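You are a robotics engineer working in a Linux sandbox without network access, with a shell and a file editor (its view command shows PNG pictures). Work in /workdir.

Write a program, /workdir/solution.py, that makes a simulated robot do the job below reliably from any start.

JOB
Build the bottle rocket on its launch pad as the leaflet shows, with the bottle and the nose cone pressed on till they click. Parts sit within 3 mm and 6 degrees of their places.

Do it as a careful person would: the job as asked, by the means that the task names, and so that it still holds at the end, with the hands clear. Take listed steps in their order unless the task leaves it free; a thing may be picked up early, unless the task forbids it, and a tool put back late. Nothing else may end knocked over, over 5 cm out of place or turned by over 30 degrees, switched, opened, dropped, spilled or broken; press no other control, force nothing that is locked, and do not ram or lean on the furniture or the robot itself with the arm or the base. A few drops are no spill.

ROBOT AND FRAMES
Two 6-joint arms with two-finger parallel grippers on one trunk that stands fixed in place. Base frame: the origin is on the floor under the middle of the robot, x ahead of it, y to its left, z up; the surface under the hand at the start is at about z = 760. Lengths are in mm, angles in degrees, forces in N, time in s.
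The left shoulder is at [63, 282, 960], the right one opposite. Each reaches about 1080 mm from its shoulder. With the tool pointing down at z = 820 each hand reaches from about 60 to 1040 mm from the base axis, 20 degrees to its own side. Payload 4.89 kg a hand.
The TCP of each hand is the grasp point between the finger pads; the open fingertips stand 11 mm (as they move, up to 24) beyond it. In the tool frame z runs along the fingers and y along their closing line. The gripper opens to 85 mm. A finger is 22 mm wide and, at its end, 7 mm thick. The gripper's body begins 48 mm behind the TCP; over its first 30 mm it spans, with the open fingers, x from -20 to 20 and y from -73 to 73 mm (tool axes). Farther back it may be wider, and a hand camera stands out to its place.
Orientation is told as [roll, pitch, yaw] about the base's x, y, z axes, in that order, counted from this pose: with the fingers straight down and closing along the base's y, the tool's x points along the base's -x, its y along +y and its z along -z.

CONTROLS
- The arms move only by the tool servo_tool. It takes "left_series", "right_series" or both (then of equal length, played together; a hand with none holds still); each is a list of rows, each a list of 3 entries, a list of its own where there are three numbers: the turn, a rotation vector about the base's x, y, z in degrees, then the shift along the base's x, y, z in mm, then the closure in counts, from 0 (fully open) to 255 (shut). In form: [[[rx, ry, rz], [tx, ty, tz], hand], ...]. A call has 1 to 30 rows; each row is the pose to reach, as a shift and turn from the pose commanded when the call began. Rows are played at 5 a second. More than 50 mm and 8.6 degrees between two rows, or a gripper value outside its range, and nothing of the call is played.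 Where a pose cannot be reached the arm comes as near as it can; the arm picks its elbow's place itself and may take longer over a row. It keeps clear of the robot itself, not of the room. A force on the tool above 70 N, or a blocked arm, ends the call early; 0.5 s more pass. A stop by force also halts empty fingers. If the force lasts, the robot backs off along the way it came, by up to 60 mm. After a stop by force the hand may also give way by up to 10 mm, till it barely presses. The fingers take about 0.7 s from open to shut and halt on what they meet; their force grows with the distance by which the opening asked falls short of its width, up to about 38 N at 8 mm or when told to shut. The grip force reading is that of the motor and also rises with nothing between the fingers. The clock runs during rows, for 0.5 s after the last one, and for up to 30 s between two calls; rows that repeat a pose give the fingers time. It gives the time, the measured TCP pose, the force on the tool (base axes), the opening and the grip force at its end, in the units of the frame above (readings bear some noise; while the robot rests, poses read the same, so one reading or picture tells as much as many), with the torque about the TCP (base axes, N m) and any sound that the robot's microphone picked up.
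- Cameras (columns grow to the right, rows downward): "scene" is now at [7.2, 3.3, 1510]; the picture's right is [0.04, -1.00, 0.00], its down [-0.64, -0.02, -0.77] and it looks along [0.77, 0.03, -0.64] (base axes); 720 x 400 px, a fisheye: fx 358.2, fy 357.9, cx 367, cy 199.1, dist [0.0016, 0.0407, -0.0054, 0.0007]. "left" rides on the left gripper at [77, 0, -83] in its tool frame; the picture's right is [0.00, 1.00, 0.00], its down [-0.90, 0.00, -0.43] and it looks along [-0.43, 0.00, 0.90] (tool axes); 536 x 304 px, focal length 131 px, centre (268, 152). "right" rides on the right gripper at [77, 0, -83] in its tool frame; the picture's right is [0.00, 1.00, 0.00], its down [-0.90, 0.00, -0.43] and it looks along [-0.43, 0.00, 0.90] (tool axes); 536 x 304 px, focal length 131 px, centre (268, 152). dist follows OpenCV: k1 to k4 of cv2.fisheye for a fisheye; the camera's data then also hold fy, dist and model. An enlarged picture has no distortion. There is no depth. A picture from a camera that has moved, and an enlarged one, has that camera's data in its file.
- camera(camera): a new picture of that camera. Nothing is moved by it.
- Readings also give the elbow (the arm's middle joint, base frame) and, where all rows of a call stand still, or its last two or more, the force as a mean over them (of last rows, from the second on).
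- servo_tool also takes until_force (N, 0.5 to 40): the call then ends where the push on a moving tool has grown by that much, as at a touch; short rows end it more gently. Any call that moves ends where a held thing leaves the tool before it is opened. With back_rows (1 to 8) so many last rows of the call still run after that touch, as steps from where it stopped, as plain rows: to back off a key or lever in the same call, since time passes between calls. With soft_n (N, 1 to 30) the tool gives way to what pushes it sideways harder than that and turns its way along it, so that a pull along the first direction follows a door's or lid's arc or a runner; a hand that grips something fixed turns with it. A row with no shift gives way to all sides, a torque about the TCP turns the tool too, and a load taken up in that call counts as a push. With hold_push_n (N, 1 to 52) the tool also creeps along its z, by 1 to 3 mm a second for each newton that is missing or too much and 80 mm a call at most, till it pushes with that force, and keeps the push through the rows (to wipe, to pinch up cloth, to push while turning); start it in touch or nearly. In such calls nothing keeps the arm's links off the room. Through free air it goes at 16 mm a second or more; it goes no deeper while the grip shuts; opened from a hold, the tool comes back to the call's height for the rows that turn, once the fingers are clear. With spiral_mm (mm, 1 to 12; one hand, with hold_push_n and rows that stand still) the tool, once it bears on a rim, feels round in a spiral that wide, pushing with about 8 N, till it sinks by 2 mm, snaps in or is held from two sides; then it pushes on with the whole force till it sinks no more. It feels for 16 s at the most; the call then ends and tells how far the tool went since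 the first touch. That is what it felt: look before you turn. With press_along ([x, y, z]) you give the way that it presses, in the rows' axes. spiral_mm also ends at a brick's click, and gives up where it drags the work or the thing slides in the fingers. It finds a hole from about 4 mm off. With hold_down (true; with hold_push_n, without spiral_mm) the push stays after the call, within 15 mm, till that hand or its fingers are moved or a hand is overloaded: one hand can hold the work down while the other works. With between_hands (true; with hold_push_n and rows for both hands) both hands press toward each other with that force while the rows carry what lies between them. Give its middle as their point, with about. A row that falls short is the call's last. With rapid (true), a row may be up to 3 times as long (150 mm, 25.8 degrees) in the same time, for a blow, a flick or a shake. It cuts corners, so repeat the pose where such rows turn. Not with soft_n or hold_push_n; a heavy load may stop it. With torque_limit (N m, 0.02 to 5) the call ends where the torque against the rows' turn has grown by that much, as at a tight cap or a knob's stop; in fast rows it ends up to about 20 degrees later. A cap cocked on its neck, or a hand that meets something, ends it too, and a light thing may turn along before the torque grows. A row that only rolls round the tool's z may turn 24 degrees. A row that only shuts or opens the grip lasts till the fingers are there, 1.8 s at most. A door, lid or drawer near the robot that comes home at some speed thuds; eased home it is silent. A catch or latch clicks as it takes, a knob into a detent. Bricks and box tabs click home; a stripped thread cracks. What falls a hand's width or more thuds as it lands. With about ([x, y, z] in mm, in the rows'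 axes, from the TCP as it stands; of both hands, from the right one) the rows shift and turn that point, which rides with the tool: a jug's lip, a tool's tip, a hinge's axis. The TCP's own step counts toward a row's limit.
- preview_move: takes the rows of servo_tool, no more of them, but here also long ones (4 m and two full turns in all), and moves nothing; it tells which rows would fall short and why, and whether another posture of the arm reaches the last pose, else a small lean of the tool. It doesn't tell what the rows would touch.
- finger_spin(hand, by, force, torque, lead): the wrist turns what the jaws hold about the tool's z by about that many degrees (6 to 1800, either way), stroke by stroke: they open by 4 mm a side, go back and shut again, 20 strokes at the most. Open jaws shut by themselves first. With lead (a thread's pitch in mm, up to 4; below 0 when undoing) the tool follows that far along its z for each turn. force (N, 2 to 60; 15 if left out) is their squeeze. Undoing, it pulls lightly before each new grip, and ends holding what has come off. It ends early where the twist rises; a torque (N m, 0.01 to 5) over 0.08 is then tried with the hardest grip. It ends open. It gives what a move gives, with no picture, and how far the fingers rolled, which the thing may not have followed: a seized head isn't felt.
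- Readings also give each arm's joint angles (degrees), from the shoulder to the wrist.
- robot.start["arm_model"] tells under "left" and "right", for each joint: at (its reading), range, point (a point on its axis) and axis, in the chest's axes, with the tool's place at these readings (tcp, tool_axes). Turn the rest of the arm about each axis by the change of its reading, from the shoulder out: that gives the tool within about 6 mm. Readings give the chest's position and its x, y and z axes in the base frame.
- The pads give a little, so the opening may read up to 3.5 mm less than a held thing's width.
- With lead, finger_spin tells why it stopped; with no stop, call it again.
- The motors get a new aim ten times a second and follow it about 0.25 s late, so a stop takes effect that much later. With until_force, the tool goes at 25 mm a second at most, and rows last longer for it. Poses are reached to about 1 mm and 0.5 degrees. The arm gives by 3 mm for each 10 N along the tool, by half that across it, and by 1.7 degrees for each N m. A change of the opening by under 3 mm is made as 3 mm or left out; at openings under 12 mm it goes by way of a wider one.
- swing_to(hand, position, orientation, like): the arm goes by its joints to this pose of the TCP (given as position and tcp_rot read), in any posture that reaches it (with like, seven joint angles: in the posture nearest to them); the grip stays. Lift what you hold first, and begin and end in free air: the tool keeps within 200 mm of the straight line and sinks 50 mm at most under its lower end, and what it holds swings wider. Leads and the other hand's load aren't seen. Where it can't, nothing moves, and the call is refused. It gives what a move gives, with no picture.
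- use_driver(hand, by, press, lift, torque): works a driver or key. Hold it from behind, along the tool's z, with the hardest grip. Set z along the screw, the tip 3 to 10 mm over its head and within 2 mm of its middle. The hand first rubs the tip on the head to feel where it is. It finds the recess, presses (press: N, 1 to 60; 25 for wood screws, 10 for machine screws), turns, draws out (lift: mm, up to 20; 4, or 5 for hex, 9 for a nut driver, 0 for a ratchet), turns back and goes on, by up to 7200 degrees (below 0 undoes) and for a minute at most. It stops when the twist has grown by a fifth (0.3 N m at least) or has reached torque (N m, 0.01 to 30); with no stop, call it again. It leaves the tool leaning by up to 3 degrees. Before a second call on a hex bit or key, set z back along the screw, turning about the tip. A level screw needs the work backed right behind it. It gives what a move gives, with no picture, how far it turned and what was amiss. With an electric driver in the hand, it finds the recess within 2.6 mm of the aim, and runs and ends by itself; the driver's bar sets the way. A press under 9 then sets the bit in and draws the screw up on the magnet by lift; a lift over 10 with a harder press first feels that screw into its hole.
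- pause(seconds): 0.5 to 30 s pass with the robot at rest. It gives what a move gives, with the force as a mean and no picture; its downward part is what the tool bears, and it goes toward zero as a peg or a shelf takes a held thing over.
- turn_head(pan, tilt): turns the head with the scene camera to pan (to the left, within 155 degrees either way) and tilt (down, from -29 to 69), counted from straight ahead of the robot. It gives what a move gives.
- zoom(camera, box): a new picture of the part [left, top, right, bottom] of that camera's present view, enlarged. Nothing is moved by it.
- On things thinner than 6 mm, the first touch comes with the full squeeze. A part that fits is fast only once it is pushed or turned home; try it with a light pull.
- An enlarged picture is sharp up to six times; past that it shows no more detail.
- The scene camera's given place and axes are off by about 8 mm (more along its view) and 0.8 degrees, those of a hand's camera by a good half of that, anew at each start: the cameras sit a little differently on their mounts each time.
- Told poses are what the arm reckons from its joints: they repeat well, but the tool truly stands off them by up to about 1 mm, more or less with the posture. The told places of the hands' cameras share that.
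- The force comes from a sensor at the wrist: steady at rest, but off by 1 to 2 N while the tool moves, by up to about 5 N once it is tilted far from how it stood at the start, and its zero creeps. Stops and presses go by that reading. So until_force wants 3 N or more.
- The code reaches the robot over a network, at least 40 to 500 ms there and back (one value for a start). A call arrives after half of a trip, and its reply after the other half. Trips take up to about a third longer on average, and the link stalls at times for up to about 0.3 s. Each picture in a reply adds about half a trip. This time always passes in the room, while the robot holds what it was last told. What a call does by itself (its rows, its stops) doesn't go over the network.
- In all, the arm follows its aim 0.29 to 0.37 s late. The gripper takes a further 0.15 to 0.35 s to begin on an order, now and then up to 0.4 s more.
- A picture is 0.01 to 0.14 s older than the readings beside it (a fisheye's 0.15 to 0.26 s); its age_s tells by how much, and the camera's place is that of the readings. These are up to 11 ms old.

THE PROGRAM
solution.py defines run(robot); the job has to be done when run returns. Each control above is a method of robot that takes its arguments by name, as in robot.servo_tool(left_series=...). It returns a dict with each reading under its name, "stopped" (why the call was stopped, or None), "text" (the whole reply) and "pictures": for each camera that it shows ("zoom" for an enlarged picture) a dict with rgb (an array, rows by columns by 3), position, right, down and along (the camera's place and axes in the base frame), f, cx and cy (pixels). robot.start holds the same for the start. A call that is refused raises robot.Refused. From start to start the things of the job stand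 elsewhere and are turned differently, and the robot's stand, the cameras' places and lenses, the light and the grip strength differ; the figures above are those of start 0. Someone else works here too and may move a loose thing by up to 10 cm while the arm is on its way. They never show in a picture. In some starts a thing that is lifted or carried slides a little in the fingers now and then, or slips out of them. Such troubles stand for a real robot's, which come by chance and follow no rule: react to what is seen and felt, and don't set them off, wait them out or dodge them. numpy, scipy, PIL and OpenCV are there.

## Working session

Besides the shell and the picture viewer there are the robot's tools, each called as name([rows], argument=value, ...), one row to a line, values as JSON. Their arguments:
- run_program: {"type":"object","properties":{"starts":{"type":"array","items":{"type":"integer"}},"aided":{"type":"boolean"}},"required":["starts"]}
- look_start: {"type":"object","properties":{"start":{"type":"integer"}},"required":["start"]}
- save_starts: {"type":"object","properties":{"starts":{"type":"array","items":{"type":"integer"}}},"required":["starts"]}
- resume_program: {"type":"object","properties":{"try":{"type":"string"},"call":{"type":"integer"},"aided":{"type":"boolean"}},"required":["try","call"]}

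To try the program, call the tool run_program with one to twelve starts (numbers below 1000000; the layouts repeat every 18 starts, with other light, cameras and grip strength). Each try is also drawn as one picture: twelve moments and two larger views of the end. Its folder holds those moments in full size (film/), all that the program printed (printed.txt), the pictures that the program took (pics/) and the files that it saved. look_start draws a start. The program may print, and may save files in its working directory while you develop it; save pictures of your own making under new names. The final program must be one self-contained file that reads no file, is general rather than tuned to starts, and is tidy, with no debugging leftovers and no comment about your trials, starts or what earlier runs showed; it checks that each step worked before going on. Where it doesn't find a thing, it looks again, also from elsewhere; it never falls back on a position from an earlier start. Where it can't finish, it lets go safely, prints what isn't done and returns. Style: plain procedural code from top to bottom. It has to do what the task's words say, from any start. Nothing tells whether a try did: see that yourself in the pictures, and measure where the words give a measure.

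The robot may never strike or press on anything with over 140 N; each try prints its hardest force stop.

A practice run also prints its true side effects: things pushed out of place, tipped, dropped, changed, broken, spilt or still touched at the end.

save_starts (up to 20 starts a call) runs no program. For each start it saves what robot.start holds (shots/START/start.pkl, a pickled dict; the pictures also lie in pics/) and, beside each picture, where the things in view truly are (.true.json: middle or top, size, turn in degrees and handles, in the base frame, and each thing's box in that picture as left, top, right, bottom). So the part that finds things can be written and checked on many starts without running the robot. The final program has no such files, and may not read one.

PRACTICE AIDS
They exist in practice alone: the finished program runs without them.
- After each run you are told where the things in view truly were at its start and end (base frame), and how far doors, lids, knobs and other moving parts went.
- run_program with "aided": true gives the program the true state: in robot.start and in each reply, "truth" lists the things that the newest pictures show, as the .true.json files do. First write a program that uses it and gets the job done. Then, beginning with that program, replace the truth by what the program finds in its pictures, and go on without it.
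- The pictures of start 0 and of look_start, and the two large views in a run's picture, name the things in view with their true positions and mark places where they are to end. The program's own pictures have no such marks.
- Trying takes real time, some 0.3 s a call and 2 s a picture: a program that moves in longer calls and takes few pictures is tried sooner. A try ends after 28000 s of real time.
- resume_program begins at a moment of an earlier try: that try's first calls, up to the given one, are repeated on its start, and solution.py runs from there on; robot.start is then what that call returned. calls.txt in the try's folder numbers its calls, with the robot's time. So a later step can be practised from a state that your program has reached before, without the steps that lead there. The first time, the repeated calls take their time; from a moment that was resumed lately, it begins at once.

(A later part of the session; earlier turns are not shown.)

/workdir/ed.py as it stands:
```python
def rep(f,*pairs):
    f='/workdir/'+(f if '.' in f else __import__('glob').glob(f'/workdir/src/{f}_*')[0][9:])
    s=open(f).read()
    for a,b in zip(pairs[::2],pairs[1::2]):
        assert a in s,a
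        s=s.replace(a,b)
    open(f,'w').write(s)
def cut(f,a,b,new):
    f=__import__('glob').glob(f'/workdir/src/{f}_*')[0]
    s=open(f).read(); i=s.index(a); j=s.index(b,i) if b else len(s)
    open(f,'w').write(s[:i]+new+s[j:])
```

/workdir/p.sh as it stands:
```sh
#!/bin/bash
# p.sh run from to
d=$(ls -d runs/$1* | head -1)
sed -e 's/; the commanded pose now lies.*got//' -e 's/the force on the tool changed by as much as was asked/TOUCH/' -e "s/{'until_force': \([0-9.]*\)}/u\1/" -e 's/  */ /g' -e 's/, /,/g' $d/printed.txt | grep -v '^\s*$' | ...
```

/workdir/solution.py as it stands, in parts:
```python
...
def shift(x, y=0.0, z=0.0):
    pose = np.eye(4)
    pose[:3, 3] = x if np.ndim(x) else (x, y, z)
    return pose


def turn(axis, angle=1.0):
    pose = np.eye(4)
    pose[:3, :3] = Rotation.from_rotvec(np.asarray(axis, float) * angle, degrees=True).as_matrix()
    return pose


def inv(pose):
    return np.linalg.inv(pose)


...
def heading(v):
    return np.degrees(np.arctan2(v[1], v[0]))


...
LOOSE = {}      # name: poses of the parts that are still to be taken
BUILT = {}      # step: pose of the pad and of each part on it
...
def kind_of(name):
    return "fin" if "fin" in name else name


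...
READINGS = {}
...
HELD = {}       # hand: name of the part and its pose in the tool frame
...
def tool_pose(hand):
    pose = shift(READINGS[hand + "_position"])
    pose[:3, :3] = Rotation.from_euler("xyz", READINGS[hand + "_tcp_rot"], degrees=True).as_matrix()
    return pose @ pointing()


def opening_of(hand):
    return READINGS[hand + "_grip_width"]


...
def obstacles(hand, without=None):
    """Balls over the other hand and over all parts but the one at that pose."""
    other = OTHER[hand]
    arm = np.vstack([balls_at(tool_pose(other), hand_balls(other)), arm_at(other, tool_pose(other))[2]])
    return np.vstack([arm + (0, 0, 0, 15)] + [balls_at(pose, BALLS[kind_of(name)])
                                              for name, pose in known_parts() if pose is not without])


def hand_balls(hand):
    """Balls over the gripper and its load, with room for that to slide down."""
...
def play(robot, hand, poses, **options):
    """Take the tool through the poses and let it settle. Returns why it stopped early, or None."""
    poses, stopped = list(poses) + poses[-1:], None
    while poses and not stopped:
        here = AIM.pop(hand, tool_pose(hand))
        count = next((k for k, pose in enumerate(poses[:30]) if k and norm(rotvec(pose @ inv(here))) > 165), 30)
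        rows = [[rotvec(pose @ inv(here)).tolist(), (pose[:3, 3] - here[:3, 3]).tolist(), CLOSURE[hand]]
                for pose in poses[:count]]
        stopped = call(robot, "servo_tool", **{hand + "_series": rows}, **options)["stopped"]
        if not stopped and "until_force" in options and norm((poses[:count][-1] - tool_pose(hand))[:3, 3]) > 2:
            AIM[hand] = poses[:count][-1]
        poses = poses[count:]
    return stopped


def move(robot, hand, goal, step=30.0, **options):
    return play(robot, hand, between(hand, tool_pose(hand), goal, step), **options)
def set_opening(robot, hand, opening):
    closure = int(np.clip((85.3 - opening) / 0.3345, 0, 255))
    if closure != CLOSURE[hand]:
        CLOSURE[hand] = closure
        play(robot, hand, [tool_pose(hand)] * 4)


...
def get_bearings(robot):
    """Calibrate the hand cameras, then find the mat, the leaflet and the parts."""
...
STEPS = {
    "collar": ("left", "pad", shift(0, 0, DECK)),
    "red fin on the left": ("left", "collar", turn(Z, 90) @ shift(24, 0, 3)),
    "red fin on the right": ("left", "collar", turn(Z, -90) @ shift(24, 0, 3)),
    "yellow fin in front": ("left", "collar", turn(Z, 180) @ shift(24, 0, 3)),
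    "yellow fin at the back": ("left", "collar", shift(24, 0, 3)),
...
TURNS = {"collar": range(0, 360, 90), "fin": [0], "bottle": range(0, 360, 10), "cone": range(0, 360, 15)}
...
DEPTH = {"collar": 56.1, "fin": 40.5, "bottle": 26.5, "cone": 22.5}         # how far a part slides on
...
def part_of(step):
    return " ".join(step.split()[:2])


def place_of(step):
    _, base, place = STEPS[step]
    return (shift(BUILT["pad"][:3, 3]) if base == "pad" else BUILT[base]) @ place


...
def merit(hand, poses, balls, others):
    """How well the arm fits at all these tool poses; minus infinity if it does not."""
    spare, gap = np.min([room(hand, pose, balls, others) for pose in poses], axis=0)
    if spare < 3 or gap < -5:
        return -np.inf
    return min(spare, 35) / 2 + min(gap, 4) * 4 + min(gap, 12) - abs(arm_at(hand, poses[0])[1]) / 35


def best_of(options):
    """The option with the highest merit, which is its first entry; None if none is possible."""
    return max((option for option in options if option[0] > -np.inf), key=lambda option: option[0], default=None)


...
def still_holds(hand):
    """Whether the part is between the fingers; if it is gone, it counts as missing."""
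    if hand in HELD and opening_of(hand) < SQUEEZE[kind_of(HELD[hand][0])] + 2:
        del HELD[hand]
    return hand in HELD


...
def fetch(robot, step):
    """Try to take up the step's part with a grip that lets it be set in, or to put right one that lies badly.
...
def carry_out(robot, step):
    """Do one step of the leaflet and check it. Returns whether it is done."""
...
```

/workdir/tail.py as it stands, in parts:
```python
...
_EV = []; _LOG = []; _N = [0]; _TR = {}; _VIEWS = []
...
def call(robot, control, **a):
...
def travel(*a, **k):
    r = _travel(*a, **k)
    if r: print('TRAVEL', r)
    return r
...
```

run_program(starts=[2,1,3,5,9,10], aided=true)

```text
start 2: the program ran to its end; ended at 436 s after 237 calls; force stops 0; side effects: none; picture: runs/019_start2/film.png
truly, at the start (base frame, mm): launch pad middle [674.0, 75.0, 802.0], turned -98.0 degrees; fin collar middle [662.0, 257.0, 791.0], turned -87.0 degrees; rocket fin middle [744.0, 320.0, 800.0], turned 3.0 degrees; rocket fin middle [746.0, 280.0, 800.0], turned 3.0 degrees; rocket fin middle [748.0, 241.0, 800.0], turned 3.0 degrees; rocket fin middle [749.0, 201.0, 800.0], turned 3.0 degrees; rocket bottle middle [746.0, -86.0, 795.0], turned 152.0 degrees; nose cone middle [680.0, -148.0, 805.0], turned -85.0 degrees; short bottle sleeve middle [675.0, 455.0, 804.0], turned -90.0 degrees; rocket first parts board middle [705.0, 259.0, 770.0], turned -87.0 degrees; tall bottle sleeve middle [675.0, 585.0, 817.0], turned -90.0 degrees; rocket second parts board middle [715.0, -183.0, 772.0], turned -85.0 degrees; plain bank tube middle [805.0, 460.0, 810.0], turned -90.0 degrees; glue gun switch middle [715.0, -366.0, 846.0], turned to -12.0 degrees (shut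 -12.0, open 12.0)
truly, at the end (base frame, mm): launch pad middle [674.0, 75.0, 802.0], turned -98.0 degrees; fin collar middle [674.0, 75.0, 812.0], turned -89.0 degrees; rocket fin middle [673.0, 123.0, 824.0], turned 91.0 degrees; rocket fin middle [626.0, 75.0, 824.0], turned -179.0 degrees; rocket fin middle [674.0, 28.0, 824.0], turned -89.0 degrees; rocket fin middle [721.0, 76.0, 824.0], turned 1.0 degrees; rocket bottle middle [674.0, 75.0, 892.0], turned 151.0 degrees; nose cone middle [674.0, 75.0, 979.0], turned -70.0 degrees; glue gun switch middle [715.0, -366.0, 846.0], turned to -12.0 degrees (shut -12.0, open 12.0); short bottle sleeve middle [675.0, 455.0, 804.0], turned -90.0 degrees; hot glue gun middle [715.0, -396.0, 815.0], turned 90.0 degrees; glue gun trigger middle [715.0, -405.0, 804.0], slid to -0.0 (shut 0.0, open 10.0); rocket first parts board middle [705.0, 259.0, 770.0], turned -87.0 degrees; rocket second parts board middle [715.0, -183.0, 772.0], turned -85.0 degrees; tall bottle sleeve middle [675.0, 585.0, 817.0], turned -90.0 degrees; hot glue stick middle [827.0, -395.0, 813.0], turned 61.0 degrees
truly, parts that move: glue gun switch turns from -12 (shut) to 12 (open) degrees: -12 at the start, -12 to -12 on the way, -12 at the end; glue gun trigger slides from 0 (shut) to 10 (open) mm: -0 at the start, -0 to -0 on the way, -0 at the end
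 
  #231 t421.8 r n23 {'until_force': 4} p[673.6, 75.9, 1039.7] r[-0.1, 0.0, 19.9] F[0.2, 0.2, 1.0] w0.0/34 stopped in row 19 (right hand): the force on the tool changed by as much as was asked; the commanded pose now lies on the row's line, as far along as the tool got 
  #232 t426.2 r n29 {'until_force': 21} p[673.8, 76.1, 1038.4] r[0.2, -0.3, 19.9] F[-0.1, -0.2, 2.5] w0.0/34 stopped in row 19 (right hand): the force on the tool changed by as much as was asked; the commanded pose now lies on the row's line, as far along as the tool got {'heard': 'snap'}
  #233 t428.1 r n5  p[673.2, 75.5, 1069.9] r[-0.2, 0.2, 19.9] F[0.6, 0.5, 0.5] w0.0/36  
PRESS_DOWN cone -> None
SITS cone [-0.4 -0.1  2.6] [-0.1  0.   0. ] 0.94
SEAT cone -> True
  #236 t431.8 l n11  p[520.2, 330.1, 1000.1] r[0.1, -0.1, -0.3] F[-0.1, -0.5, 0.2] w84.8/0  
  #237 t435.9 r n16  p[519.3, -329.8, 1000.3] r[0.2, 0.2, 0.2] F[-0.1, 0.4, 1.1] w0.0/36  
The rocket is built.
                                                                                                                                                                                                                                                                                                                                                                                                                                                                                                                                                                                                                                                                                                                                                                                                                                                                                                                                                                                                                                                                                                                                                                                                                                                                                                                                                                                                                                                                                                             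                                               END ['cone'] 237 red28#90 yel7#119 snap#197 snap#232

start 1: the program ran to its end; ended at 477 s after 255 calls; force stops 0; side effects: none; picture: runs/019_start1/film.png
truly, at the start (base frame, mm): launch pad middle [853.0, 47.0, 802.0], turned -85.0 degrees; fin collar middle [818.0, 245.0, 791.0], turned -88.0 degrees; rocket fin middle [901.0, 308.0, 800.0], turned 2.0 degrees; rocket fin middle [902.0, 268.0, 800.0], turned 2.0 degrees; rocket fin middle [904.0, 228.0, 800.0], turned 2.0 degrees; rocket fin middle [905.0, 189.0, 800.0], turned 2.0 degrees; rocket bottle middle [859.0, -209.0, 794.0], turned 50.0 degrees; nose cone middle [828.0, -117.0, 805.0], turned -90.0 degrees; glue gun switch middle [865.0, -366.0, 846.0], turned to -12.0 degrees (shut -12.0, open 12.0); rocket second parts board middle [860.0, -155.0, 772.0], turned -90.0 degrees; short bottle sleeve middle [825.0, 455.0, 804.0], turned -90.0 degrees; hot glue stick middle [865.0, -436.0, 865.0], turned 0.0 degrees; hot glue gun middle [865.0, -396.0, 815.0], turned 90.0 degrees; glue gun trigger middle [865.0, -405.0, 804.0], slid to -0.0 (shut 0.0, open 10.0); rocket first parts board middle [861.0, 247.0, 770.0], turned -88.0 degrees; tall bottle sleeve middle [825.0, 585.0, 817.0], turned -90.0 degrees
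truly, at the end (base frame, mm): launch pad middle [853.0, 47.0, 802.0], turned -85.0 degrees; fin collar middle [854.0, 47.0, 812.0], turned -90.0 degrees; rocket fin middle [854.0, 95.0, 824.0], turned 90.0 degrees; rocket fin middle [806.0, 47.0, 824.0], turned -180.0 degrees; rocket fin middle [854.0, 0.0, 824.0], turned -90.0 degrees; rocket fin middle [901.0, 48.0, 824.0], turned 0.0 degrees; rocket bottle middle [854.0, 47.0, 892.0], turned -134.0 degrees; nose cone middle [854.0, 47.0, 979.0], turned -89.0 degrees; glue gun switch middle [865.0, -366.0, 846.0], turned to -12.0 degrees (shut -12.0, open 12.0); short bottle sleeve middle [825.0, 455.0, 804.0], turned -90.0 degrees; hot glue stick middle [865.0, -436.0, 865.0], turned 0.0 degrees; hot glue gun middle [865.0, -396.0, 815.0], turned 90.0 degrees; glue gun trigger middle [865.0, -405.0, 804.0], slid to -0.0 (shut 0.0, open 10.0); rocket first parts board middle [861.0, 247.0, 770.0], turned -88.0 degrees; tall bottle sleeve middle [825.0, 585.0, 817.0], turned -90.0 degrees; rocket second parts board middle [860.0, -155.0, 772.0], turned -90.0 degrees
truly, parts that move: glue gun switch turns from -12 (shut) to 12 (open) degrees: -12 at the start, -12 to -12 on the way, -12 at the end; glue gun trigger slides from 0 (shut) to 10 (open) mm: -0 at the start, -0 to -0 on the way, -0 at the end
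3 {'until_force': 4} p[849.9, 45.5, 1042.0] r[0.1, -30.1, 20.2] F[0.7, 0.4, 0.9] w0.0/17 stopped in row 18 (right hand): the force on the tool changed by as much as was asked; the commanded pose now lies on the row's line, as far along as the tool got 
  #250 t465.9 r n29 {'until_force': 21} p[850.0, 45.2, 1040.8] r[-0.1, -30.4, 20.3] F[0.5, 0.2, 2.3] w0.0/17 stopped in row 23 (right hand): the force on the tool changed by as much as was asked; the commanded pose now lies on the row's line, as far along as the tool got {'heard': 'snap'}
  #251 t467.6 r n4  p[849.9, 45.9, 1069.5] r[0.4, -29.5, 19.5] F[1.6, 0.2, -0.8] w0.0/22  
PRESS_DOWN cone -> None
SITS cone [-0.7 -0.2  2. ] [ 0.9  0.7 -0. ] 0.86
SEAT cone -> True
  #254 t471.9 l n13  p[519.8, 330.1, 999.7] r[-0.2, -0.1, 0.1] F[0.0, -0.3, 0.7] w84.6/0  
  #255 t476.4 r n18  p[519.8, -329.6, 1000.4] r[-0.2, -0.1, 0.4] F[1.1, -0.3, -0.3] w0.0/21  
The rocket is built.
                                                                                                                                                                                                                                                                                                                                                                                                                                                                                                                                                                                                                                                                                                                                                                                                                                                                                                                                                                                                                                                                                                                                                                                                                                                                                                                                                                                                                                                                                                                             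                               END ['cone'] 255 red7#67 red5#95 red5#99 yel12#161 snap#215 snap#250

start 3: the program ran to its end; ended at 424 s after 234 calls; force stops 0; side effects: none; picture: runs/019_start3/film.png
truly, at the start (base frame, mm): launch pad middle [819.0, -22.0, 802.0], turned -83.0 degrees; fin collar middle [772.0, 214.0, 791.0], turned -106.0 degrees; rocket fin middle [852.0, 215.0, 800.0], turned 0.0 degrees; rocket fin middle [852.0, 175.0, 800.0], turned 0.0 degrees; rocket fin middle [852.0, 135.0, 800.0], turned 0.0 degrees; rocket fin middle [852.0, 95.0, 800.0], turned 0.0 degrees; rocket bottle middle [866.0, -199.0, 794.0], turned 144.0 degrees; nose cone middle [776.0, -223.0, 805.0], turned -91.0 degrees; short bottle sleeve middle [775.0, 355.0, 804.0], turned -90.0 degrees; rocket first parts board middle [810.0, 155.0, 770.0], turned -90.0 degrees; tall bottle sleeve middle [775.0, 485.0, 817.0], turned -90.0 degrees; rocket second parts board middle [807.0, -261.0, 772.0], turned -91.0 degrees
truly, at the end (base frame, mm): launch pad middle [819.0, -22.0, 802.0], turned -83.0 degrees; fin collar middle [819.0, -22.0, 812.0], turned -89.0 degrees; rocket fin middle [818.0, 26.0, 824.0], turned 91.0 degrees; rocket fin middle [771.0, -23.0, 824.0], turned -179.0 degrees; rocket fin middle [819.0, -70.0, 824.0], turned -89.0 degrees; rocket fin middle [867.0, -21.0, 824.0], turned 1.0 degrees; rocket bottle middle [819.0, -22.0, 892.0], turned -133.0 degrees; nose cone middle [819.0, -22.0, 979.0], turned -75.0 degrees; short bottle sleeve middle [775.0, 355.0, 804.0], turned -90.0 degrees; tall bottle sleeve middle [775.0, 485.0, 817.0], turned -90.0 degrees; glue gun switch middle [815.0, -466.0, 846.0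], turned to -12.0 degrees (shut -12.0, open 12.0); rocket second parts board middle [807.0, -261.0, 772.0], turned -91.0 degrees; hot glue stick middle [815.0, -536.0, 865.0], turned 0.0 degrees; hot glue gun middle [815.0, -496.0, 815.0], turned 90.0 degrees; glue gun trigger middle [815.0, -505.0, 804.0], slid to -0.0 (shut 0.0, open 10.0); rocket first parts board middle [810.0, 154.0, 770.0], turned -90.0 degrees
truly, parts that move: glue gun switch turns from -12 (shut) to 12 (open) degrees: -12 at the start, -12 to -12 on the way, -12 at the end; glue gun trigger slides from 0 (shut) to 10 (open) mm: -0 at the start, -0 to -0 on the way, -0 at the end
 t409.5 r n23 {'until_force': 4} p[817.4, -22.6, 1041.1] r[0.2, -20.3, 20.1] F[1.3, -1.3, 1.5] w0.0/22 stopped in row 19 (right hand): the force on the tool changed by as much as was asked; the commanded pose now lies on the row's line, as far along as the tool got 
  #229 t414.2 r n29 {'until_force': 21} p[817.7, -23.0, 1040.0] r[-0.2, -20.6, 20.2] F[0.7, -1.1, 2.6] w0.0/22 stopped in row 20 (right hand): the force on the tool changed by as much as was asked; the commanded pose now lies on the row's line, as far along as the tool got {'heard': 'snap'}
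  #230 t416.0 r n5  p[817.5, -23.0, 1070.0] r[0.2, -19.5, 20.1] F[2.0, -1.4, 0.2] w0.0/17  
PRESS_DOWN cone -> None
SITS cone [-0.5 -0.2  2.1] [ 0.6  0.3 -0. ] 0.86
SEAT cone -> True
  #233 t419.8 l n13  p[520.0, 329.6, 999.7] r[0.0, 0.0, -0.1] F[-0.2, -0.7, 0.3] w84.8/0  
  #234 t423.8 r n16  p[520.2, -329.5, 1000.5] r[-0.1, 0.3, -0.1] F[1.1, -0.3, 0.2] w0.0/17  
The rocket is built.
                                                                                                                                                                                                                                                                                                                                                                                                                                                                                                                                                                                                                                                                                                                                                                                                                                                                                                                                                                                                                                                                                                                                                                                                                                                                                                                                                                                                                                                                                                                                                            END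 ['cone'] 234 yel4#148 bot4#180 snap#194 snap#229

start 5: the program ran to its end; ended at 447 s after 267 calls; force stops 0; side effects: none; picture: runs/019_start5/film.png
truly, at the start (base frame, mm): launch pad middle [779.0, 99.0, 802.0], turned -94.0 degrees; fin collar middle [717.0, 305.0, 791.0], turned -90.0 degrees; rocket fin middle [802.0, 365.0, 800.0], turned 0.0 degrees; rocket fin middle [802.0, 325.0, 800.0], turned 0.0 degrees; rocket fin middle [802.0, 285.0, 800.0], turned 0.0 degrees; rocket fin middle [802.0, 245.0, 800.0], turned 0.0 degrees; rocket bottle middle [795.0, -147.0, 842.0], turned -90.0 degrees; nose cone middle [728.0, -67.0, 805.0], turned -90.0 degrees; short bottle sleeve middle [725.0, 505.0, 804.0], turned -90.0 degrees; rocket first parts board middle [760.0, 305.0, 770.0], turned -90.0 degrees; tall bottle sleeve middle [725.0, 635.0, 817.0], turned -90.0 degrees; glue gun switch middle [765.0, -316.0, 846.0], turned to -12.0 degrees (shut -12.0, open 12.0); plain bank tube middle [855.0, 510.0, 810.0], turned -90.0 degrees; rocket second parts board middle [760.0, -105.0, 772.0], turned -90.0 degrees; hot glue stick middle [765.0, -386.0, 865.0], turned 0.0 degrees; hot glue gun middle [765.0, -346.0, 815.0], turned 90.0 degrees
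truly, at the end (base frame, mm): launch pad middle [778.0, 100.0, 802.0], turned -94.0 degrees; fin collar middle [779.0, 100.0, 812.0], turned -90.0 degrees; rocket fin middle [779.0, 148.0, 824.0], turned 90.0 degrees; rocket fin middle [826.0, 100.0, 824.0], turned 0.0 degrees; rocket fin middle [779.0, 52.0, 824.0], turned -90.0 degrees; rocket fin middle [731.0, 100.0, 824.0], turned -180.0 degrees; rocket bottle middle [779.0, 100.0, 892.0], turned -70.0 degrees; nose cone middle [779.0, 100.0, 979.0], turned -75.0 degrees; glue gun switch middle [765.0, -316.0, 846.0], turned to -12.0 degrees (shut -12.0, open 12.0); hot glue gun middle [765.0, -346.0, 815.0], turned 90.0 degrees; short bottle sleeve middle [725.0, 505.0, 804.0], turned -90.0 degrees; rocket first parts board middle [760.0, 305.0, 770.0], turned -90.0 degrees; hot glue stick middle [877.0, -345.0, 813.0], turned 61.0 degrees; rocket second parts board middle [760.0, -105.0, 772.0], turned -90.0 degrees; tall bottle sleeve middle [725.0, 635.0, 817.0], turned -90.0 degrees; hot plate switch middle [669.0, -653.0, 782.0], turned to -12.0 degrees (shut -12.0, open 12.0)
truly, parts that move: glue gun switch turns from -12 (shut) to 12 (open) degrees: -12 at the start, -12 to -12 on the way, -12 at the end; glue gun trigger slides from 0 (shut) to 10 (open) mm: -0 at the start, -0 to -0 on the way, -0 at the end; hot plate switch turns from -12 (shut) to 12 (open) degrees: -12 at the start, -12 to -12 on the way, -12 at the end
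 4} p[776.5, 98.7, 1042.1] r[-0.1, -19.9, 19.8] F[0.0, -0.3, 1.3] w0.0/18 stopped in row 18 (right hand): the force on the tool changed by as much as was asked; the commanded pose now lies on the row's line, as far along as the tool got 
  #262 t437.7 r n29 {'until_force': 21} p[777.5, 98.9, 1041.0] r[0.1, -20.5, 19.7] F[-0.3, -0.2, 2.6] w0.0/17 stopped in row 22 (right hand): the force on the tool changed by as much as was asked; the commanded pose now lies on the row's line, as far along as the tool got {'heard': 'snap'}
  #263 t439.3 r n5  p[776.7, 99.4, 1070.8] r[-0.1, -19.3, 20.2] F[0.3, -0.3, 0.2] w0.0/22  
PRESS_DOWN cone -> None
SITS cone [-1.2 -0.   2.3] [ 0.8  0.8 -0. ] 0.78
SEAT cone -> True
  #266 t442.5 l n11  p[520.1, 330.5, 1000.5] r[0.1, 0.0, -0.1] F[0.7, -0.3, -0.2] w85.3/0  
  #267 t446.8 r n18  p[519.9, -330.1, 1000.1] r[0.1, 0.0, 0.1] F[0.1, 0.5, 0.7] w0.0/22  
The rocket is built.
                                                                                                                                                                                                                                                                                                                                                                                                                                                                                                                                                                                                                                                                                                                                                                                                                                                                                                                                                                                                                                                                                                                                                                                                                                                                                                                                                                                                                                                                                                                                             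               END ['cone'] 267 DROP#114 thud#114 set_in!#114 bot4#206 spiral#214 snap#223 snap#262

start 9: the program ran to its end; ended at 461 s after 249 calls; force stops 0; side effects: none; picture: runs/019_start9/film.png
truly, at the start (base frame, mm): launch pad middle [810.0, 50.0, 802.0], turned -90.0 degrees; fin collar middle [765.0, 187.0, 791.0], turned -59.0 degrees; rocket fin middle [850.0, 329.0, 800.0], turned -1.0 degrees; rocket fin middle [849.0, 289.0, 800.0], turned -1.0 degrees; rocket fin middle [848.0, 249.0, 800.0], turned -1.0 degrees; rocket fin middle [847.0, 209.0, 800.0], turned -1.0 degrees; rocket bottle middle [857.0, -105.0, 794.0], turned -119.0 degrees; nose cone middle [778.0, -117.0, 805.0], turned -90.0 degrees; short bottle sleeve middle [775.0, 455.0, 804.0], turned -90.0 degrees; rocket second parts board middle [810.0, -155.0, 772.0], turned -90.0 degrees; glue gun switch middle [815.0, -366.0, 846.0], turned to -12.0 degrees (shut -12.0, open 12.0); rocket first parts board middle [807.0, 270.0, 770.0], turned -91.0 degrees; hot glue stick middle [815.0, -436.0, 865.0], turned 0.0 degrees; tall bottle sleeve middle [775.0, 585.0, 817.0], turned -90.0 degrees; hot glue gun middle [815.0, -396.0, 815.0], turned 90.0 degrees; plain bank tube middle [905.0, 460.0, 810.0], turned -90.0 degrees
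truly, at the end (base frame, mm): launch pad middle [810.0, 50.0, 802.0], turned -90.0 degrees; fin collar middle [810.0, 50.0, 812.0], turned -90.0 degrees; rocket fin middle [811.0, 97.0, 824.0], turned 90.0 degrees; rocket fin middle [763.0, 50.0, 824.0], turned 180.0 degrees; rocket fin middle [810.0, 2.0, 824.0], turned -90.0 degrees; rocket fin middle [858.0, 49.0, 824.0], turned 0.0 degrees; rocket bottle middle [810.0, 50.0, 892.0], turned -142.0 degrees; nose cone middle [810.0, 50.0, 979.0], turned -75.0 degrees; glue gun switch middle [815.0, -366.0, 846.0], turned to -12.0 degrees (shut -12.0, open 12.0); hot glue stick middle [815.0, -436.0, 865.0], turned 0.0 degrees; short bottle sleeve middle [775.0, 455.0, 804.0], turned -90.0 degrees; hot glue gun middle [815.0, -396.0, 815.0], turned 90.0 degrees; rocket first parts board middle [807.0, 270.0, 770.0], turned -91.0 degrees; tall bottle sleeve middle [775.0, 585.0, 817.0], turned -90.0 degrees; rocket second parts board middle [810.0, -155.0, 772.0], turned -90.0 degrees
truly, parts that move: glue gun switch turns from -12 (shut) to 12 (open) degrees: -12 at the start, -12 to -12 on the way, -12 at the end; glue gun trigger slides from 0 (shut) to 10 (open) mm: -0 at the start, -0 to -0 on the way, -0 at the end
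n23 {'until_force': 4} p[809.5, 48.3, 1042.6] r[0.2, -19.8, 20.1] F[-0.1, 0.8, 1.4] w0.0/22 stopped in row 19 (right hand): the force on the tool changed by as much as was asked; the commanded pose now lies on the row's line, as far along as the tool got 
  #244 t450.6 r n29 {'until_force': 21} p[809.4, 48.2, 1041.1] r[0.2, -20.1, 20.1] F[0.2, 0.9, 2.6] w0.0/22 stopped in row 22 (right hand): the force on the tool changed by as much as was asked; the commanded pose now lies on the row's line, as far along as the tool got {'heard': 'snap'}
  #245 t452.4 r n5  p[810.1, 48.3, 1071.3] r[-0.3, -19.8, 19.8] F[0.0, 0.7, 0.0] w0.0/24  
PRESS_DOWN cone -> None
SITS cone [-0.4  0.3  2.5] [ 0.4  0.4 -0. ] 0.81
SEAT cone -> True
  #248 t456.2 l n12  p[520.1, 329.7, 999.7] r[-0.1, 0.0, 0.0] F[-0.3, 0.1, 0.9] w85.0/0  
  #249 t460.6 r n18  p[519.9, -330.3, 1000.0] r[0.2, 0.0, 0.3] F[-0.1, 0.3, 0.4] w0.0/25  
The rocket is built.
                                                                                                                                                                                                                                                                                                                                                                                                                                                                                                                                                                                                                                                                                                                                                                                                                                                                                                                                                                                                                                                                                                                                                                                                                                                                                                                                                                                                                                                                                                                               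                             END ['cone'] 249 DROP#27 set_in!#28 red4#78 red6#106 snap#209 snap#244

start 10: the program ran to its end; ended at 442 s after 255 calls; force stops 0; side effects: none; picture: runs/019_start10/film.png
truly, at the start (base frame, mm): launch pad middle [771.0, -43.0, 802.0], turned -97.0 degrees; fin collar middle [767.0, 155.0, 791.0], turned -90.0 degrees; rocket fin middle [852.0, 215.0, 800.0], turned 0.0 degrees; rocket fin middle [852.0, 175.0, 800.0], turned 0.0 degrees; rocket fin middle [852.0, 135.0, 800.0], turned 0.0 degrees; rocket fin middle [852.0, 95.0, 800.0], turned 0.0 degrees; rocket bottle middle [771.0, -316.0, 795.0], turned 132.0 degrees; nose cone middle [778.0, -217.0, 805.0], turned -90.0 degrees; glue gun switch middle [815.0, -466.0, 846.0], turned to -12.0 degrees (shut -12.0, open 12.0); hot glue stick middle [815.0, -536.0, 865.0], turned 0.0 degrees; hot glue gun middle [815.0, -496.0, 815.0], turned 90.0 degrees; glue gun trigger middle [815.0, -505.0, 804.0], slid to -0.0 (shut 0.0, open 10.0); rocket second parts board middle [810.0, -255.0, 772.0], turned -90.0 degrees; hot glue stick middle [927.0, -495.0, 813.0], turned 61.0 degrees; hot glue stick middle [963.0, -495.0, 813.0], turned -60.0 degrees; coin middle [958.0, -395.0, 765.0], turned 110.0 degrees
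truly, at the end (base frame, mm): launch pad middle [771.0, -42.0, 802.0], turned -98.0 degrees; fin collar middle [771.0, -42.0, 812.0], turned -92.0 degrees; rocket fin middle [773.0, 6.0, 824.0], turned 88.0 degrees; rocket fin middle [723.0, -41.0, 824.0], turned 178.0 degrees; rocket fin middle [770.0, -90.0, 824.0], turned -92.0 degrees; rocket fin middle [819.0, -44.0, 824.0], turned -2.0 degrees; rocket bottle middle [771.0, -42.0, 892.0], turned 179.0 degrees; nose cone middle [771.0, -42.0, 979.0], turned -76.0 degrees; short bottle sleeve middle [775.0, 355.0, 804.0], turned -90.0 degrees; tall bottle sleeve middle [775.0, 485.0, 817.0], turned -90.0 degrees; glue gun switch middle [815.0, -466.0, 846.0], turned to -12.0 degrees (shut -12.0, open 12.0); rocket second parts board middle [810.0, -255.0, 772.0], turned -90.0 degrees; hot glue stick middle [815.0, -536.0, 865.0], turned 0.0 degrees; hot glue gun middle [815.0, -496.0, 815.0], turned 90.0 degrees; rocket first parts board middle [810.0, 155.0, 770.0], turned -90.0 degrees; plain bank tube middle [905.0, 360.0, 810.0], turned -90.0 degrees
truly, parts that move: glue gun switch turns from -12 (shut) to 12 (open) degrees: -12 at the start, -12 to -12 on the way, -12 at the end; glue gun trigger slides from 0 (shut) to 10 (open) mm: -0 at the start, -0 to -0 on the way, -0 at the end
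28.1 r n23 {'until_force': 4} p[771.5, -41.9, 1040.2] r[-0.1, -0.1, 20.0] F[-0.7, -0.9, 1.7] w0.0/19 stopped in row 19 (right hand): the force on the tool changed by as much as was asked; the commanded pose now lies on the row's line, as far along as the tool got 
  #250 t432.6 r n29 {'until_force': 21} p[771.8, -41.6, 1038.8] r[-0.1, -0.1, 20.0] F[-0.1, -0.5, 2.4] w0.0/20 stopped in row 19 (right hand): the force on the tool changed by as much as was asked; the commanded pose now lies on the row's line, as far along as the tool got {'heard': 'snap'}
  #251 t434.4 r n5  p[771.4, -42.1, 1070.5] r[-0.1, -0.1, 20.0] F[-0.8, -0.7, 1.0] w0.0/20  
PRESS_DOWN cone -> None
SITS cone [-0.2  0.   2.5] [ 0.1  0.  -0. ] 0.96
SEAT cone -> True
  #254 t438.3 l n13  p[520.0, 330.0, 999.8] r[0.0, -0.2, -0.1] F[0.2, -0.2, -0.1] w85.1/0  
  #255 t441.9 r n14  p[520.0, -329.9, 999.7] r[0.0, 0.3, 0.0] F[-0.6, -0.7, 1.0] w0.0/21  
The rocket is built.
                                                                                                                                                                                                                                                                                                                                                                                                                                                                                                                                                                                                                                                                                                                                                                                                                                                                                                                                                                                                                                                                                                                                                                                                                                                                                                                                                                                                                                                                                                               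                                             END ['cone'] 255 spiral#131 yel5#158 snap#215 snap#250
```

```bash
cd /workdir && ./p.sh 019_start9 22 40 | cut -c1-190; echo; ./p.sh 019_start5 110 135 | cut -c1-190; echo;  ./p.sh 019_start5 196 216 | cut -c1-190; echo; ./p.sh 019_start10 118 136 | cut -c1-190; grep -h SITS runs/019*/printed.txt | awk '{$1="";print}' | sort | cut -c1-80 | awk 'NR%2'
```

```text
 #22 t29.5 l n8 u5 p[763.7,187.3,805.0] r[0.2,-0.1,31.1] F[-0.1,0.1,0.2] w77.3/0 
 see#23 collar [764.8 187.4 768.8 30.8 0. ] moved[ 0.1 -0. -0.1] share 0.85 err[-0.2 0.4 0.3 -0.2] tilt0
 #24 t31.0 l n2 u5 p[764.8,187.5,805.0] r[0.2,-0.1,31.1] F[-0.1,0.1,0.0] w77.3/0 
 #25 t33.4 l n5 p[764.8,187.4,805.1] r[0.2,-0.1,30.8] F[0.4,0.0,-0.1] w58.8/32 
 #26 t35.4 l n6 p[765.2,187.4,829.9] r[0.2,-0.1,30.8] F[-0.4,0.6,-0.9] w58.8/31 
 #27 t37.2 l n4 p[765.2,187.3,865.1] r[0.2,-0.1,30.8] F[-0.3,-0.1,-0.2] w48.3/0 stopped in row 4 (left hand): the held thing left the tool; the commanded pose is now the measured one 
TAKE left collar 58.7 -> True
 #28 t39.7 l n8 p[811.3,49.7,921.4] r[0.0,-0.2,0.2] F[-0.1,0.4,0.1] w0.0/26 
SET_IN collar -> False
 #29 t42.5 l n5 p[811.3,49.7,921.4] r[0.0,-0.2,0.2] F[0.0,-0.2,0.2] w85.0/0 
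 #30 t44.8 l n7 p[793.1,169.8,1037.5] r[0.0,-14.8,-0.2] F[0.2,-0.5,-0.3] w85.0/0 
 rec#32 collar [764.5 191. 769. 28.6 0. ] err[ 0.5 -0. 0.5 -0.4] tilt0
SEARCH left collar -> None
PLAN_STEP left collar -> (array([ 0.,0.,36.]),0)
 #33 t48.1 l n5 p[793.0,169.6,1037.2] r[0.0,-14.7,-0.2] F[0.4,-0.9,-0.6] w77.3/0 
 #34 t50.4 l n7 p[764.7,191.4,876.2] r[-0.1,-0.1,28.6] F[-0.3,-0.1,0.0] w77.3/0 
 #35 t52.8 l n5 u6 p[764.2,190.4,840.8] r[-0.1,-0.1,28.5] F[0.1,0.3,0.0] w77.3/0 
 see#36 collar [764. 190.8 769. 28.6 0. ] moved[-0.5 -0.2 -0. ] share 0.94 err[ 0. -0.2 0.5 -0.4] tilt0
 #37 t54.3 l n2 p[764.1,191.5,839.1] r[-0.1,-0.1,28.5] F[-0.4,-0.3,0.2] w77.3/0 
 #38 t56.7 l n8 u5 p[764.3,190.8,804.9] r[0.1,0.3,28.5] F[-0.1,-0.2,-0.2] w77.3/0 
 see#39 collar [763.7 190.8 768.8 28.7 0. ] moved[-0.3 0. -0.2] share 0.80 err[-0.3 -0.2 0.3 -0.3] tilt0
 #40 t58.2 l n2 u5 p[763.5,190.8,805.2] r[0.2,-0.3,28.9] F[0.1,0.4,-0.5] w77.3/0 
 END ['cone'] 249 DROP#27 set_in!#28 red4#78 red6#106 snap#209 snap#244

 #110 t175.4 l n2 u5 p[798.7,325.0,817.1] r[0.2,0.1,0.2] F[-0.3,-1.0,0.1] w22.8/0 
 #111 t177.7 l n5 p[798.7,325.0,817.0] r[0.2,0.1,0.2] F[-0.1,-0.9,0.2] w4.8/24 
 #112 t179.6 l n6 p[798.4,324.6,842.1] r[0.2,0.1,0.2] F[0.0,-1.0,-0.5] w4.8/24 
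 #113 t181.0 l n4 p[798.5,324.7,877.4] r[0.2,0.1,0.2] F[0.1,-1.1,-0.3] w4.8/24 
TAKE left yellow fin 4.7 -> True
 #114 t183.8 l n26 p[730.0,263.5,921.7] r[-0.3,0.0,-49.0] F[0.1,-0.9,-0.5] w0.0/21 stopped in row 11 (left hand): the held thing left the tool; the commanded pose is now the measured one {'h
TRAVEL stopped in row 11 (left hand): the held thing left the tool; the commanded pose is now the measured one
SET_IN yellow fin in front -> False
 #115 t186.3 l n5 p[730.0,263.3,921.8] r[-0.2,0.1,-49.1] F[0.1,-0.6,-0.5] w85.3/0 
 #116 t188.8 l n9 p[740.1,220.8,1037.3] r[-0.3,-15.2,0.1] F[0.2,-0.5,-0.3] w85.3/0 
 #118 t191.2 l n8 p[776.3,256.4,917.8] r[0.1,-17.1,-45.1] F[0.2,-0.9,-0.4] w85.3/0 
 #120 t194.8 l n14 p[776.6,282.4,918.0] r[0.1,-16.7,45.2] F[0.1,-0.7,0.2] w85.3/0 
 fallen#119 yellow fin [742.1 271.8 768.5 -22.5 0. ] ny0.00 share 0.93 err[ 0.3 -0.5 -0.5 0.5] tilt0
SEARCH left yellow fin -> None
PLAN_STEP left yellow fin in front -> (array([21.,0.,48.]),24)
 #122 t198.2 l n5 p[776.7,282.4,918.1] r[0.1,-16.7,45.2] F[0.3,-0.9,0.3] w22.4/0 
 #123 t200.5 l n8 p[764.6,244.9,892.7] r[0.0,-24.0,0.4] F[0.4,-0.6,0.6] w22.4/0 
 #124 t202.8 l n5 u6 p[780.0,245.2,861.1] r[0.0,-24.0,0.5] F[0.1,-0.4,0.5] w22.4/0 
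 see#125 yellow fin [777.2 244.6 769.1 0.3 0. ] moved[-0.4 -0.7 0.1] share 1.00 err[-0.7 -0.2 0.1 0.3] tilt0
 #126 t203.9 l n2 p[778.9,245.2,859.1] r[0.0,-24.0,0.0] F[0.0,-0.3,0.3] w22.4/0 
 #127 t206.8 l n11 u5 p[798.6,244.6,816.8] r[0.0,-23.9,0.5] F[-0.2,-0.3,0.2] w22.4/0 
 see#128 yellow fin [777.2 244.4 769.2 0.9 0. ] moved[-0. -0.2 0.1] share 0.97 err[-0.7 -0.2 0.2 0.9] tilt0
 #129 t207.9 l n2 u5 p[797.4,244.4,818.1] r[0.1,-24.4,1.0] F[0.2,-0.2,0.1] w22.4/0 
 #130 t210.2 l n5 p[797.4,245.4,817.0] r[0.0,-24.4,1.0] F[0.7,-0.7,0.2] w4.8/25 
 #131 t212.0 l n6 p[797.4,245.3,842.0] r[0.0,-24.4,1.0] F[0.6,-0.6,0.1] w4.8/24 
 #132 t213.5 l n4 p[797.5,245.3,877.2] r[0.0,-24.0,1.0] F[-0.1,-0.1,0.3] w4.8/25 
TAKE left yellow fin 4.7 -> True
 #133 t219.8 l n28 p[733.5,115.6,925.5] r[-6.9,-17.9,-159.2] F[0.2,-0.5,-0.2] w5.1/24 
 #134 t221.3 l n4 p[733.1,100.5,922.0] r[0.2,-24.1,-180.0] F[0.2,-0.6,-0.4] w5.1/25 
 #135 t225.2 r n15 p[701.9,23.2,1004.3] r[0.2,-52.9,44.9] F[0.3,-1.0,0.5] w85.3/0 
 END ['cone'] 267 DROP#114 thud#114 set_in!#114 bot4#206 spiral#214 snap#223 snap#262

 #196 t315.3 r n5 p[787.0,-148.6,876.0] r[-0.2,-60.2,10.2] F[0.8,-0.6,0.7] w50.7/3 
 #197 t318.8 r n14 p[787.0,-148.5,900.6] r[-0.2,-60.2,10.2] F[0.9,-0.7,0.1] w50.7/3 
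 #198 t320.8 r n5 p[787.0,-148.5,900.5] r[-0.2,-60.2,10.2] F[0.6,-0.8,0.1] w49.3/14 
 #199 t322.3 r n4 p[787.1,-148.5,935.7] r[-0.2,-60.2,10.2] F[1.0,-0.4,0.3] w49.3/14 
TAKE right bottle 52.8 -> True
 #200 t325.8 r n14 p[771.5,95.8,992.7] r[0.3,-60.0,29.0] F[1.1,-0.8,0.7] w49.3/14 
 #201 t328.5 l n5 p[519.9,330.3,1000.0] r[-0.3,-0.4,-0.1] F[0.7,-0.6,-0.6] w85.3/0 
 #202 t331.0 l n9 p[699.8,177.8,965.5] r[0.2,-32.7,-44.9] F[1.7,-0.5,-0.3] w85.3/0 
 see#203 collar [779. 100.2 790.3 -0.5 0. ] moved[ 0.9 0.6 -0. ] share 0.56 err[-0. 1.2 0.8 0.5] tilt0
 see#203 collar [779. 100.2 790.3 -0.5 0. ] moved[ 0. -0. -0.] share 0.57 err[-0. 1.2 0.8 0.5] tilt0
WATCH_PLACE bottle -> True
 see#204 collar [777.5 99. 790.1 -0.8 0.1] moved[-1.5 -1.2 -0.2] share 0.72 err[-1.4 -0. 0.6 0.2] tilt0
 see#204 collar [777.5 98.9 790.1 -0.8 0.1] moved[-0. -0. -0.] share 0.73 err[-1.5 -0.1 0.6 0.2] tilt0
 see#205 collar [778.6 100. 790.4 -0.8 0.1] moved[1.1 1. 0.3] share 0.62 err[-0.4 1. 0.9 0.2] tilt0
 held#206 bottle [777.3 99.3 882.7 19.3 0.6] moved[-0.8 -0.4 -3.7] share 0.82 err[-0.9 -0.5 0.2 0. ] tilt1
 #207 t334.0 r n8 u5 p[771.3,95.7,961.7] r[0.3,-60.0,29.0] F[0.8,-1.1,0.7] w49.3/14 
 see#208 collar [777.6 99.1 790.1 -0.8 0.2] moved[0.1 0.1 0. ] share 0.59 err[-1.4 0.1 0.6 0.2] tilt0
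 see#208 collar [777.6 99. 790.1 -0.8 0.2] moved[-0. -0. -0.] share 0.59 err[-1.4 0.1 0.6 0.2] tilt0
 see#209 collar [778.7 99.9 790.1 -0.8 0.2] moved[1.1 0.9 0. ] share 0.64 err[-0.3 1. 0.6 0.2] tilt0
 held#210 bottle [777.5 99.6 851.6 19.3 0.3] moved[0.4 0.3 0.1] share 0.82 err[-1.1 -0.5 0.1 0. ] tilt1
LINE_UP bottle 20 -> True
 #211 t337.7 r n26 u5 p[770.6,95.1,953.1] r[-0.1,-60.4,29.4] F[1.2,-0.9,-0.1] w49.3/14 stopped in row 12 (right hand): TOUCH 
 see#212 collar [778.7 100. 790. -0.8 0.2] moved[ 1.1 0.9 -0.1] share 0.64 err[-0.3 1. 0.5 0.2] tilt0
 held#213 bottle [777.8 99.2 843.2 19.3 0.2] moved[0.1 0.1 0.1] share 0.83 err[-0.4 -1. -0.3 0. ] tilt1
 #214 t356.8 r n3 {'hold_push_n': 8,'spiral_mm': 4,'press_along': [0,0,-1]} p[770.8,97.5,926.2] r[-0.9,-60.9,28.1] F[0.5,-5.8,7.5] w49.3/14 {'the right tool went since the first touch': [0.4
 #215 t358.6 r n14 u6.0 p[771.2,97.8,926.4] r[-0.9,-61.1,28.1] F[2.6,-2.8,2.3] w49.3/14 stopped in row 6 (right hand): TOUCH 
SLIDE_ON bottle 20 -> True
 #216 t360.7 r n5 p[771.4,98.9,925.8] r[0.5,-60.9,26.9] F[1.1,-1.0,0.7] w71.1/0 

 #118 t199.2 l n5 p[725.0,-41.9,922.3] r[-0.3,0.2,179.9] F[0.2,0.5,0.2] w4.8/26 
 #119 t202.2 r n11 p[670.9,-142.4,1025.7] r[-0.1,-53.2,44.9] F[-3.8,-0.1,2.8] w85.1/0 
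 see#120 collar [772.5 -42.1 790.6 0.5 0.2] moved[ 1.3 -0.1 0.1] share 0.67 err[ 1.4 -0.2 1.1 0.5] tilt0
 see#120 collar [772.5 -42.1 790.6 0.5 0.3] moved[ 0. -0. 0.] share 0.67 err[ 1.4 -0.2 1.1 0.5] tilt0
WATCH_PLACE yellow fin in front -> True
 see#121 collar [771.2 -41.8 790.6 0.2 0.3] moved[-1.3 0.3 -0. ] share 0.93 err[0.1 0.1 1.1 0.2] tilt0
 see#121 collar [771.2 -41.8 790.6 0.2 0.3] moved[ 0. 0. -0.] share 0.93 err[0.1 0.1 1.1 0.2] tilt0
 see#122 collar [772.3 -42.2 791. 0.2 0.3] moved[ 1.1 -0.3 0.4] share 0.73 err[ 1.2 -0.2 1.5 0.2] tilt0
 held#123 yellow fin [ 745.5 -41.9 874.2 -179.1 1.2] moved[-0.7 -0.3 -0.2] share 0.86 err[-1. -0.2 0.7 0.9] tilt0
 #124 t205.9 l n8 u5 p[725.8,-42.5,888.2] r[-0.7,1.6,178.9] F[0.3,0.2,-0.2] w4.8/26 
 see#125 collar [771. -42. 790.6 0.2 0.3] moved[-0.2 -0.1 0. ] share 0.89 err[-0.1 -0.1 1.1 0.2] tilt0
 see#125 collar [771. -42. 790.6 0.2 0.3] moved[-0. 0. 0.] share 0.89 err[-0.1 -0.1 1.1 0.2] tilt0
 see#126 collar [772.4 -42.3 790.9 0.2 0.3] moved[ 1.4 -0.3 0.3] share 0.62 err[ 1.3 -0.4 1.4 0.2] tilt0
 held#127 yellow fin [747.4 -42.4 840.9 180. 1. ] moved[-0. 0.3 0.3] share 0.86 err[-1.1 -0.7 0.6 1. ] tilt2
LINE_UP yellow fin in front 0 -> True
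 #128 t209.7 l n30 u5 p[725.5,-42.4,880.4] r[-0.7,1.5,178.9] F[-0.4,-0.2,0.6] w4.8/26 stopped in row 10 (left hand): TOUCH 
 see#129 collar [772.4 -42.4 790.9 0.2 0.3] moved[ 1.5 -0.4 0.3] share 0.61 err[ 1.3 -0.5 1.4 0.2] tilt0
 held#130 yellow fin [ 746.8 -42.3 833.6 -179.8 0.9] moved[-0.4 -0. 0.4] share 0.84 err[-1.7 -0.7 1.3 1.2] tilt2
 #131 t230.3 l n3 {'hold_push_n': 8,'spiral_mm': 4,'press_along': [0,0,-1]} p[725.4,-42.1,840.2] r[-0.5,2.1,178.2] F[4.8,0.8,8.4] w5.3/26 {'the left tool went since the first touch': [0.1,0.
 #132 t232.7 l n18 u12.0 p[725.2,-42.5,840.3] r[-0.4,2.1,179.5] F[3.4,-0.1,0.2] w5.3/26 stopped in row 8 (left hand): TOUCH 
SLIDE_ON yellow fin in front 0 -> True
 #133 t234.8 l n5 p[723.1,-42.8,839.9] r[-0.4,1.2,179.1] F[0.2,0.2,-0.6] w22.8/0 
 #134 t237.2 l n8 p[721.6,-43.6,910.0] r[-0.3,1.2,179.1] F[0.2,0.4,-0.4] w22.8/0 
SET_IN yellow fin in front -> True
SITS yellow fin in front [0.6 0.3 0.4] [-0.2 1.1 -0.8] 0.74
SEAT yellow fin in front -> True
SEARCH left yellow fin -> None
 END ['cone'] 255 spiral#131 yel5#158 snap#215 snap#250
 bottle [ 0. -0.3 -0.1] [-0.1 0.2 0. ] 0.8
 bottle [ 0.6 -0.6 -0.2] [-0.2 -0.2 -0. ] 0.97
 bottle [-0.2 -0.2 -1.9] [-0.2 0.3 0. ] 0.73
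 bottle [-0.4 -0.1 -1.7] [-0.1 0.3 0. ] 0.81
 bottle [-0.5 0.5 -1. ] [-0.2 0.1 0. ] 0.76
 bottle [-0.7 0.6 0.1] [-0.1 0.3 0. ] 0.88
 collar [ 0.1 -0.2 0.8] [ 0.1 -0.1 0.1] 0.83
 collar [-0.4 0.3 0.9] [ 0.2 -0.2 0.3] 0.82
 collar [0.1 0.2 0.7] [ 0.1 -0.1 -0.3] 0.82
 cone [-0.1 -0. 2.2] [ 0.1 0.1 -0. ] 0.97
 cone [-0.2 0. 2.5] [ 0.1 0. -0. ] 0.96
 cone [-0.4 -0.1 2.4] [ 0.2 -0.1 0. ] 1.0
 cone [-0.4 0.3 2.5] [ 0.4 0.4 -0. ] 0.81
 cone [-0.7 -0.2 2. ] [ 0.9 0.7 -0. ] 0.86
 cone [-0.7 0.5 2.8] [ 0.4 0.5 -0. ] 0.81
 red fin on the left [ 0.3 -0.2 -0.5] [ 0.1 0.7 -0.4] 0.69
 red fin on the left [ 0.5 -0.1 -0.8] [-0.7 0.5 0.2] 0.71
 red fin on the left [ 0.7 -0.3 -0.7] [-0.5 0.5 -0.5] 0.7
 red fin on the right [ 0.2 0.6 -0.1] [ 0.5 1.2 -0.3] 0.79
 red fin on the right [ 0.4 0.7 -0.6] [ 0.2 1. -0.1] 0.73
 red fin on the right [ 0.7 0.9 -0.3] [0.3 1.3 0.3] 0.8
 yellow fin at the back [ 0.1 -0.1 -1. ] [0.2 0.6 0.3] 0.62
 yellow fin at the back [ 0.7 0.2 -1.5] [-0.4 0.8 0.3] 0.53
 yellow fin at the back [-0.3 -0. -0.6] [0.1 0.5 0.1] 0.62
 yellow fin in front [ 0. -0.2 0.8] [-0.8 1.1 -0. ] 0.72
 yellow fin in front [ 0.5 -0.1 0.2] [-0.4 1.2 0.4] 0.75
 yellow fin in front [0.3 0.3 0.1] [-0.4 1. -0.2] 0.75
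```

```bash
cd /workdir && python - <<'EOF'
from ed import *
rep('e','''        poses = poses[count:]
    return stopped
''','''        poses = poses[count:]
    if stopped and "left the tool" in stopped:
        call(robot, "pause", seconds=1.5)
    return stopped
''')
EOF
cat > x1.py <<'EOF'


def run(robot):
    READINGS.update(robot.start)
    rng = np.random.default_rng(int(abs(robot.start['left_position'][0] * 1000 + robot.start['pictures']['left']['rgb'].sum())) + SEED)
    get_bearings(robot)
    step = TEST
    if 'fin' in step:
        carry_out(robot, 'collar')
    else:
        for s in STEPS:
            if s == step: break
            if s in ('collar', 'bottle'): FAKE[s] = BUILT[s] = place_of(s)
    hand, kind = STEPS[step][0], kind_of(step)
    for trial in range(TRIALS + 1):
        n = 0
        while n < 7 and not still_holds(hand):
            n += 1
            if not fetch(robot, step): break
        _EV.append(f"[{'ok' if still_holds(hand) else 'FAIL'}{n}#{_N[0]}]")
        if not still_holds(hand) or trial == TRIALS: break
        if trial == 0: origin = (tool_pose(hand) @ HELD[hand][1])[:3, 3].copy(); first = tool_pose(hand) @ HELD[hand][1]
        part = rng.choice([0, rng.uniform(0, 0.75)])
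        goal = place_of(step)[:3, 3] + (0, 0, DEPTH[kind] + 40)
        p = origin + (goal - origin) * part
        pose = shift(p - first[:3, 3]) @ first if trial else shift(p - origin) @ first
        if kind == 'fin' or kind == 'collar' or kind == 'cone':
            pose = shift(p + (0, 0, 12)) @ turn(Z, heading(first[:3, 0]) + rng.uniform(-90, 90) * part) @ turn((*rng.normal(size=2), 0), TILT)
        best = best_of((merit(hand, [pose @ turn(Z, a) @ inv(HELD[hand][1])], hand_balls(hand), obstacles(hand)), a) for a in TURNS[kind])
        if best: travel(robot, hand, pose @ turn(Z, best[1]) @ inv(HELD[hand][1]))
        if still_holds(hand):
            set_opening(robot, hand, opening_of(hand) + 12)
            del HELD[hand]
        call(robot, 'pause', seconds=1.5)
        if kind == 'fin' and trial == 0: HIDE.append(LOOSE[part_of(step)][0])
        print('DROPPED', trial, part)
FAKE = {}; HIDE = []
_plan_step = plan_step
def plan_step(hand, step):
    name = part_of(step); keep = LOOSE.get(name, [])
    if HIDE:
        LOOSE[name] = [p for p in keep if p is not HIDE[0]]; LOOSE['other fin'] = HIDE[:1]
    r = _plan_step(hand, step); LOOSE[name] = keep; LOOSE.pop('other fin', None)
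    return r
_ppr = plan_putting_right
def plan_putting_right(hand, name, pose):
    return None if HIDE and pose is HIDE[0] else _ppr(hand, name, pose)
EOF
cat > x.sh <<'EOF'
#!/bin/bash
# x.sh file "settings": experiment run() appended
cd /workdir; cat src/*.py $1 > solution.py; echo "$2" >> solution.py; echo "_TRACE=['take','put_down','search']" >> solution.py; cat tail.py >> solution.py; python -m py_compile solution.py
EOF
./x.sh x1.py "TEST='red fin on the left'; TRIALS=4; TILT=12; SEED=0"
```

```text
(no output)
```

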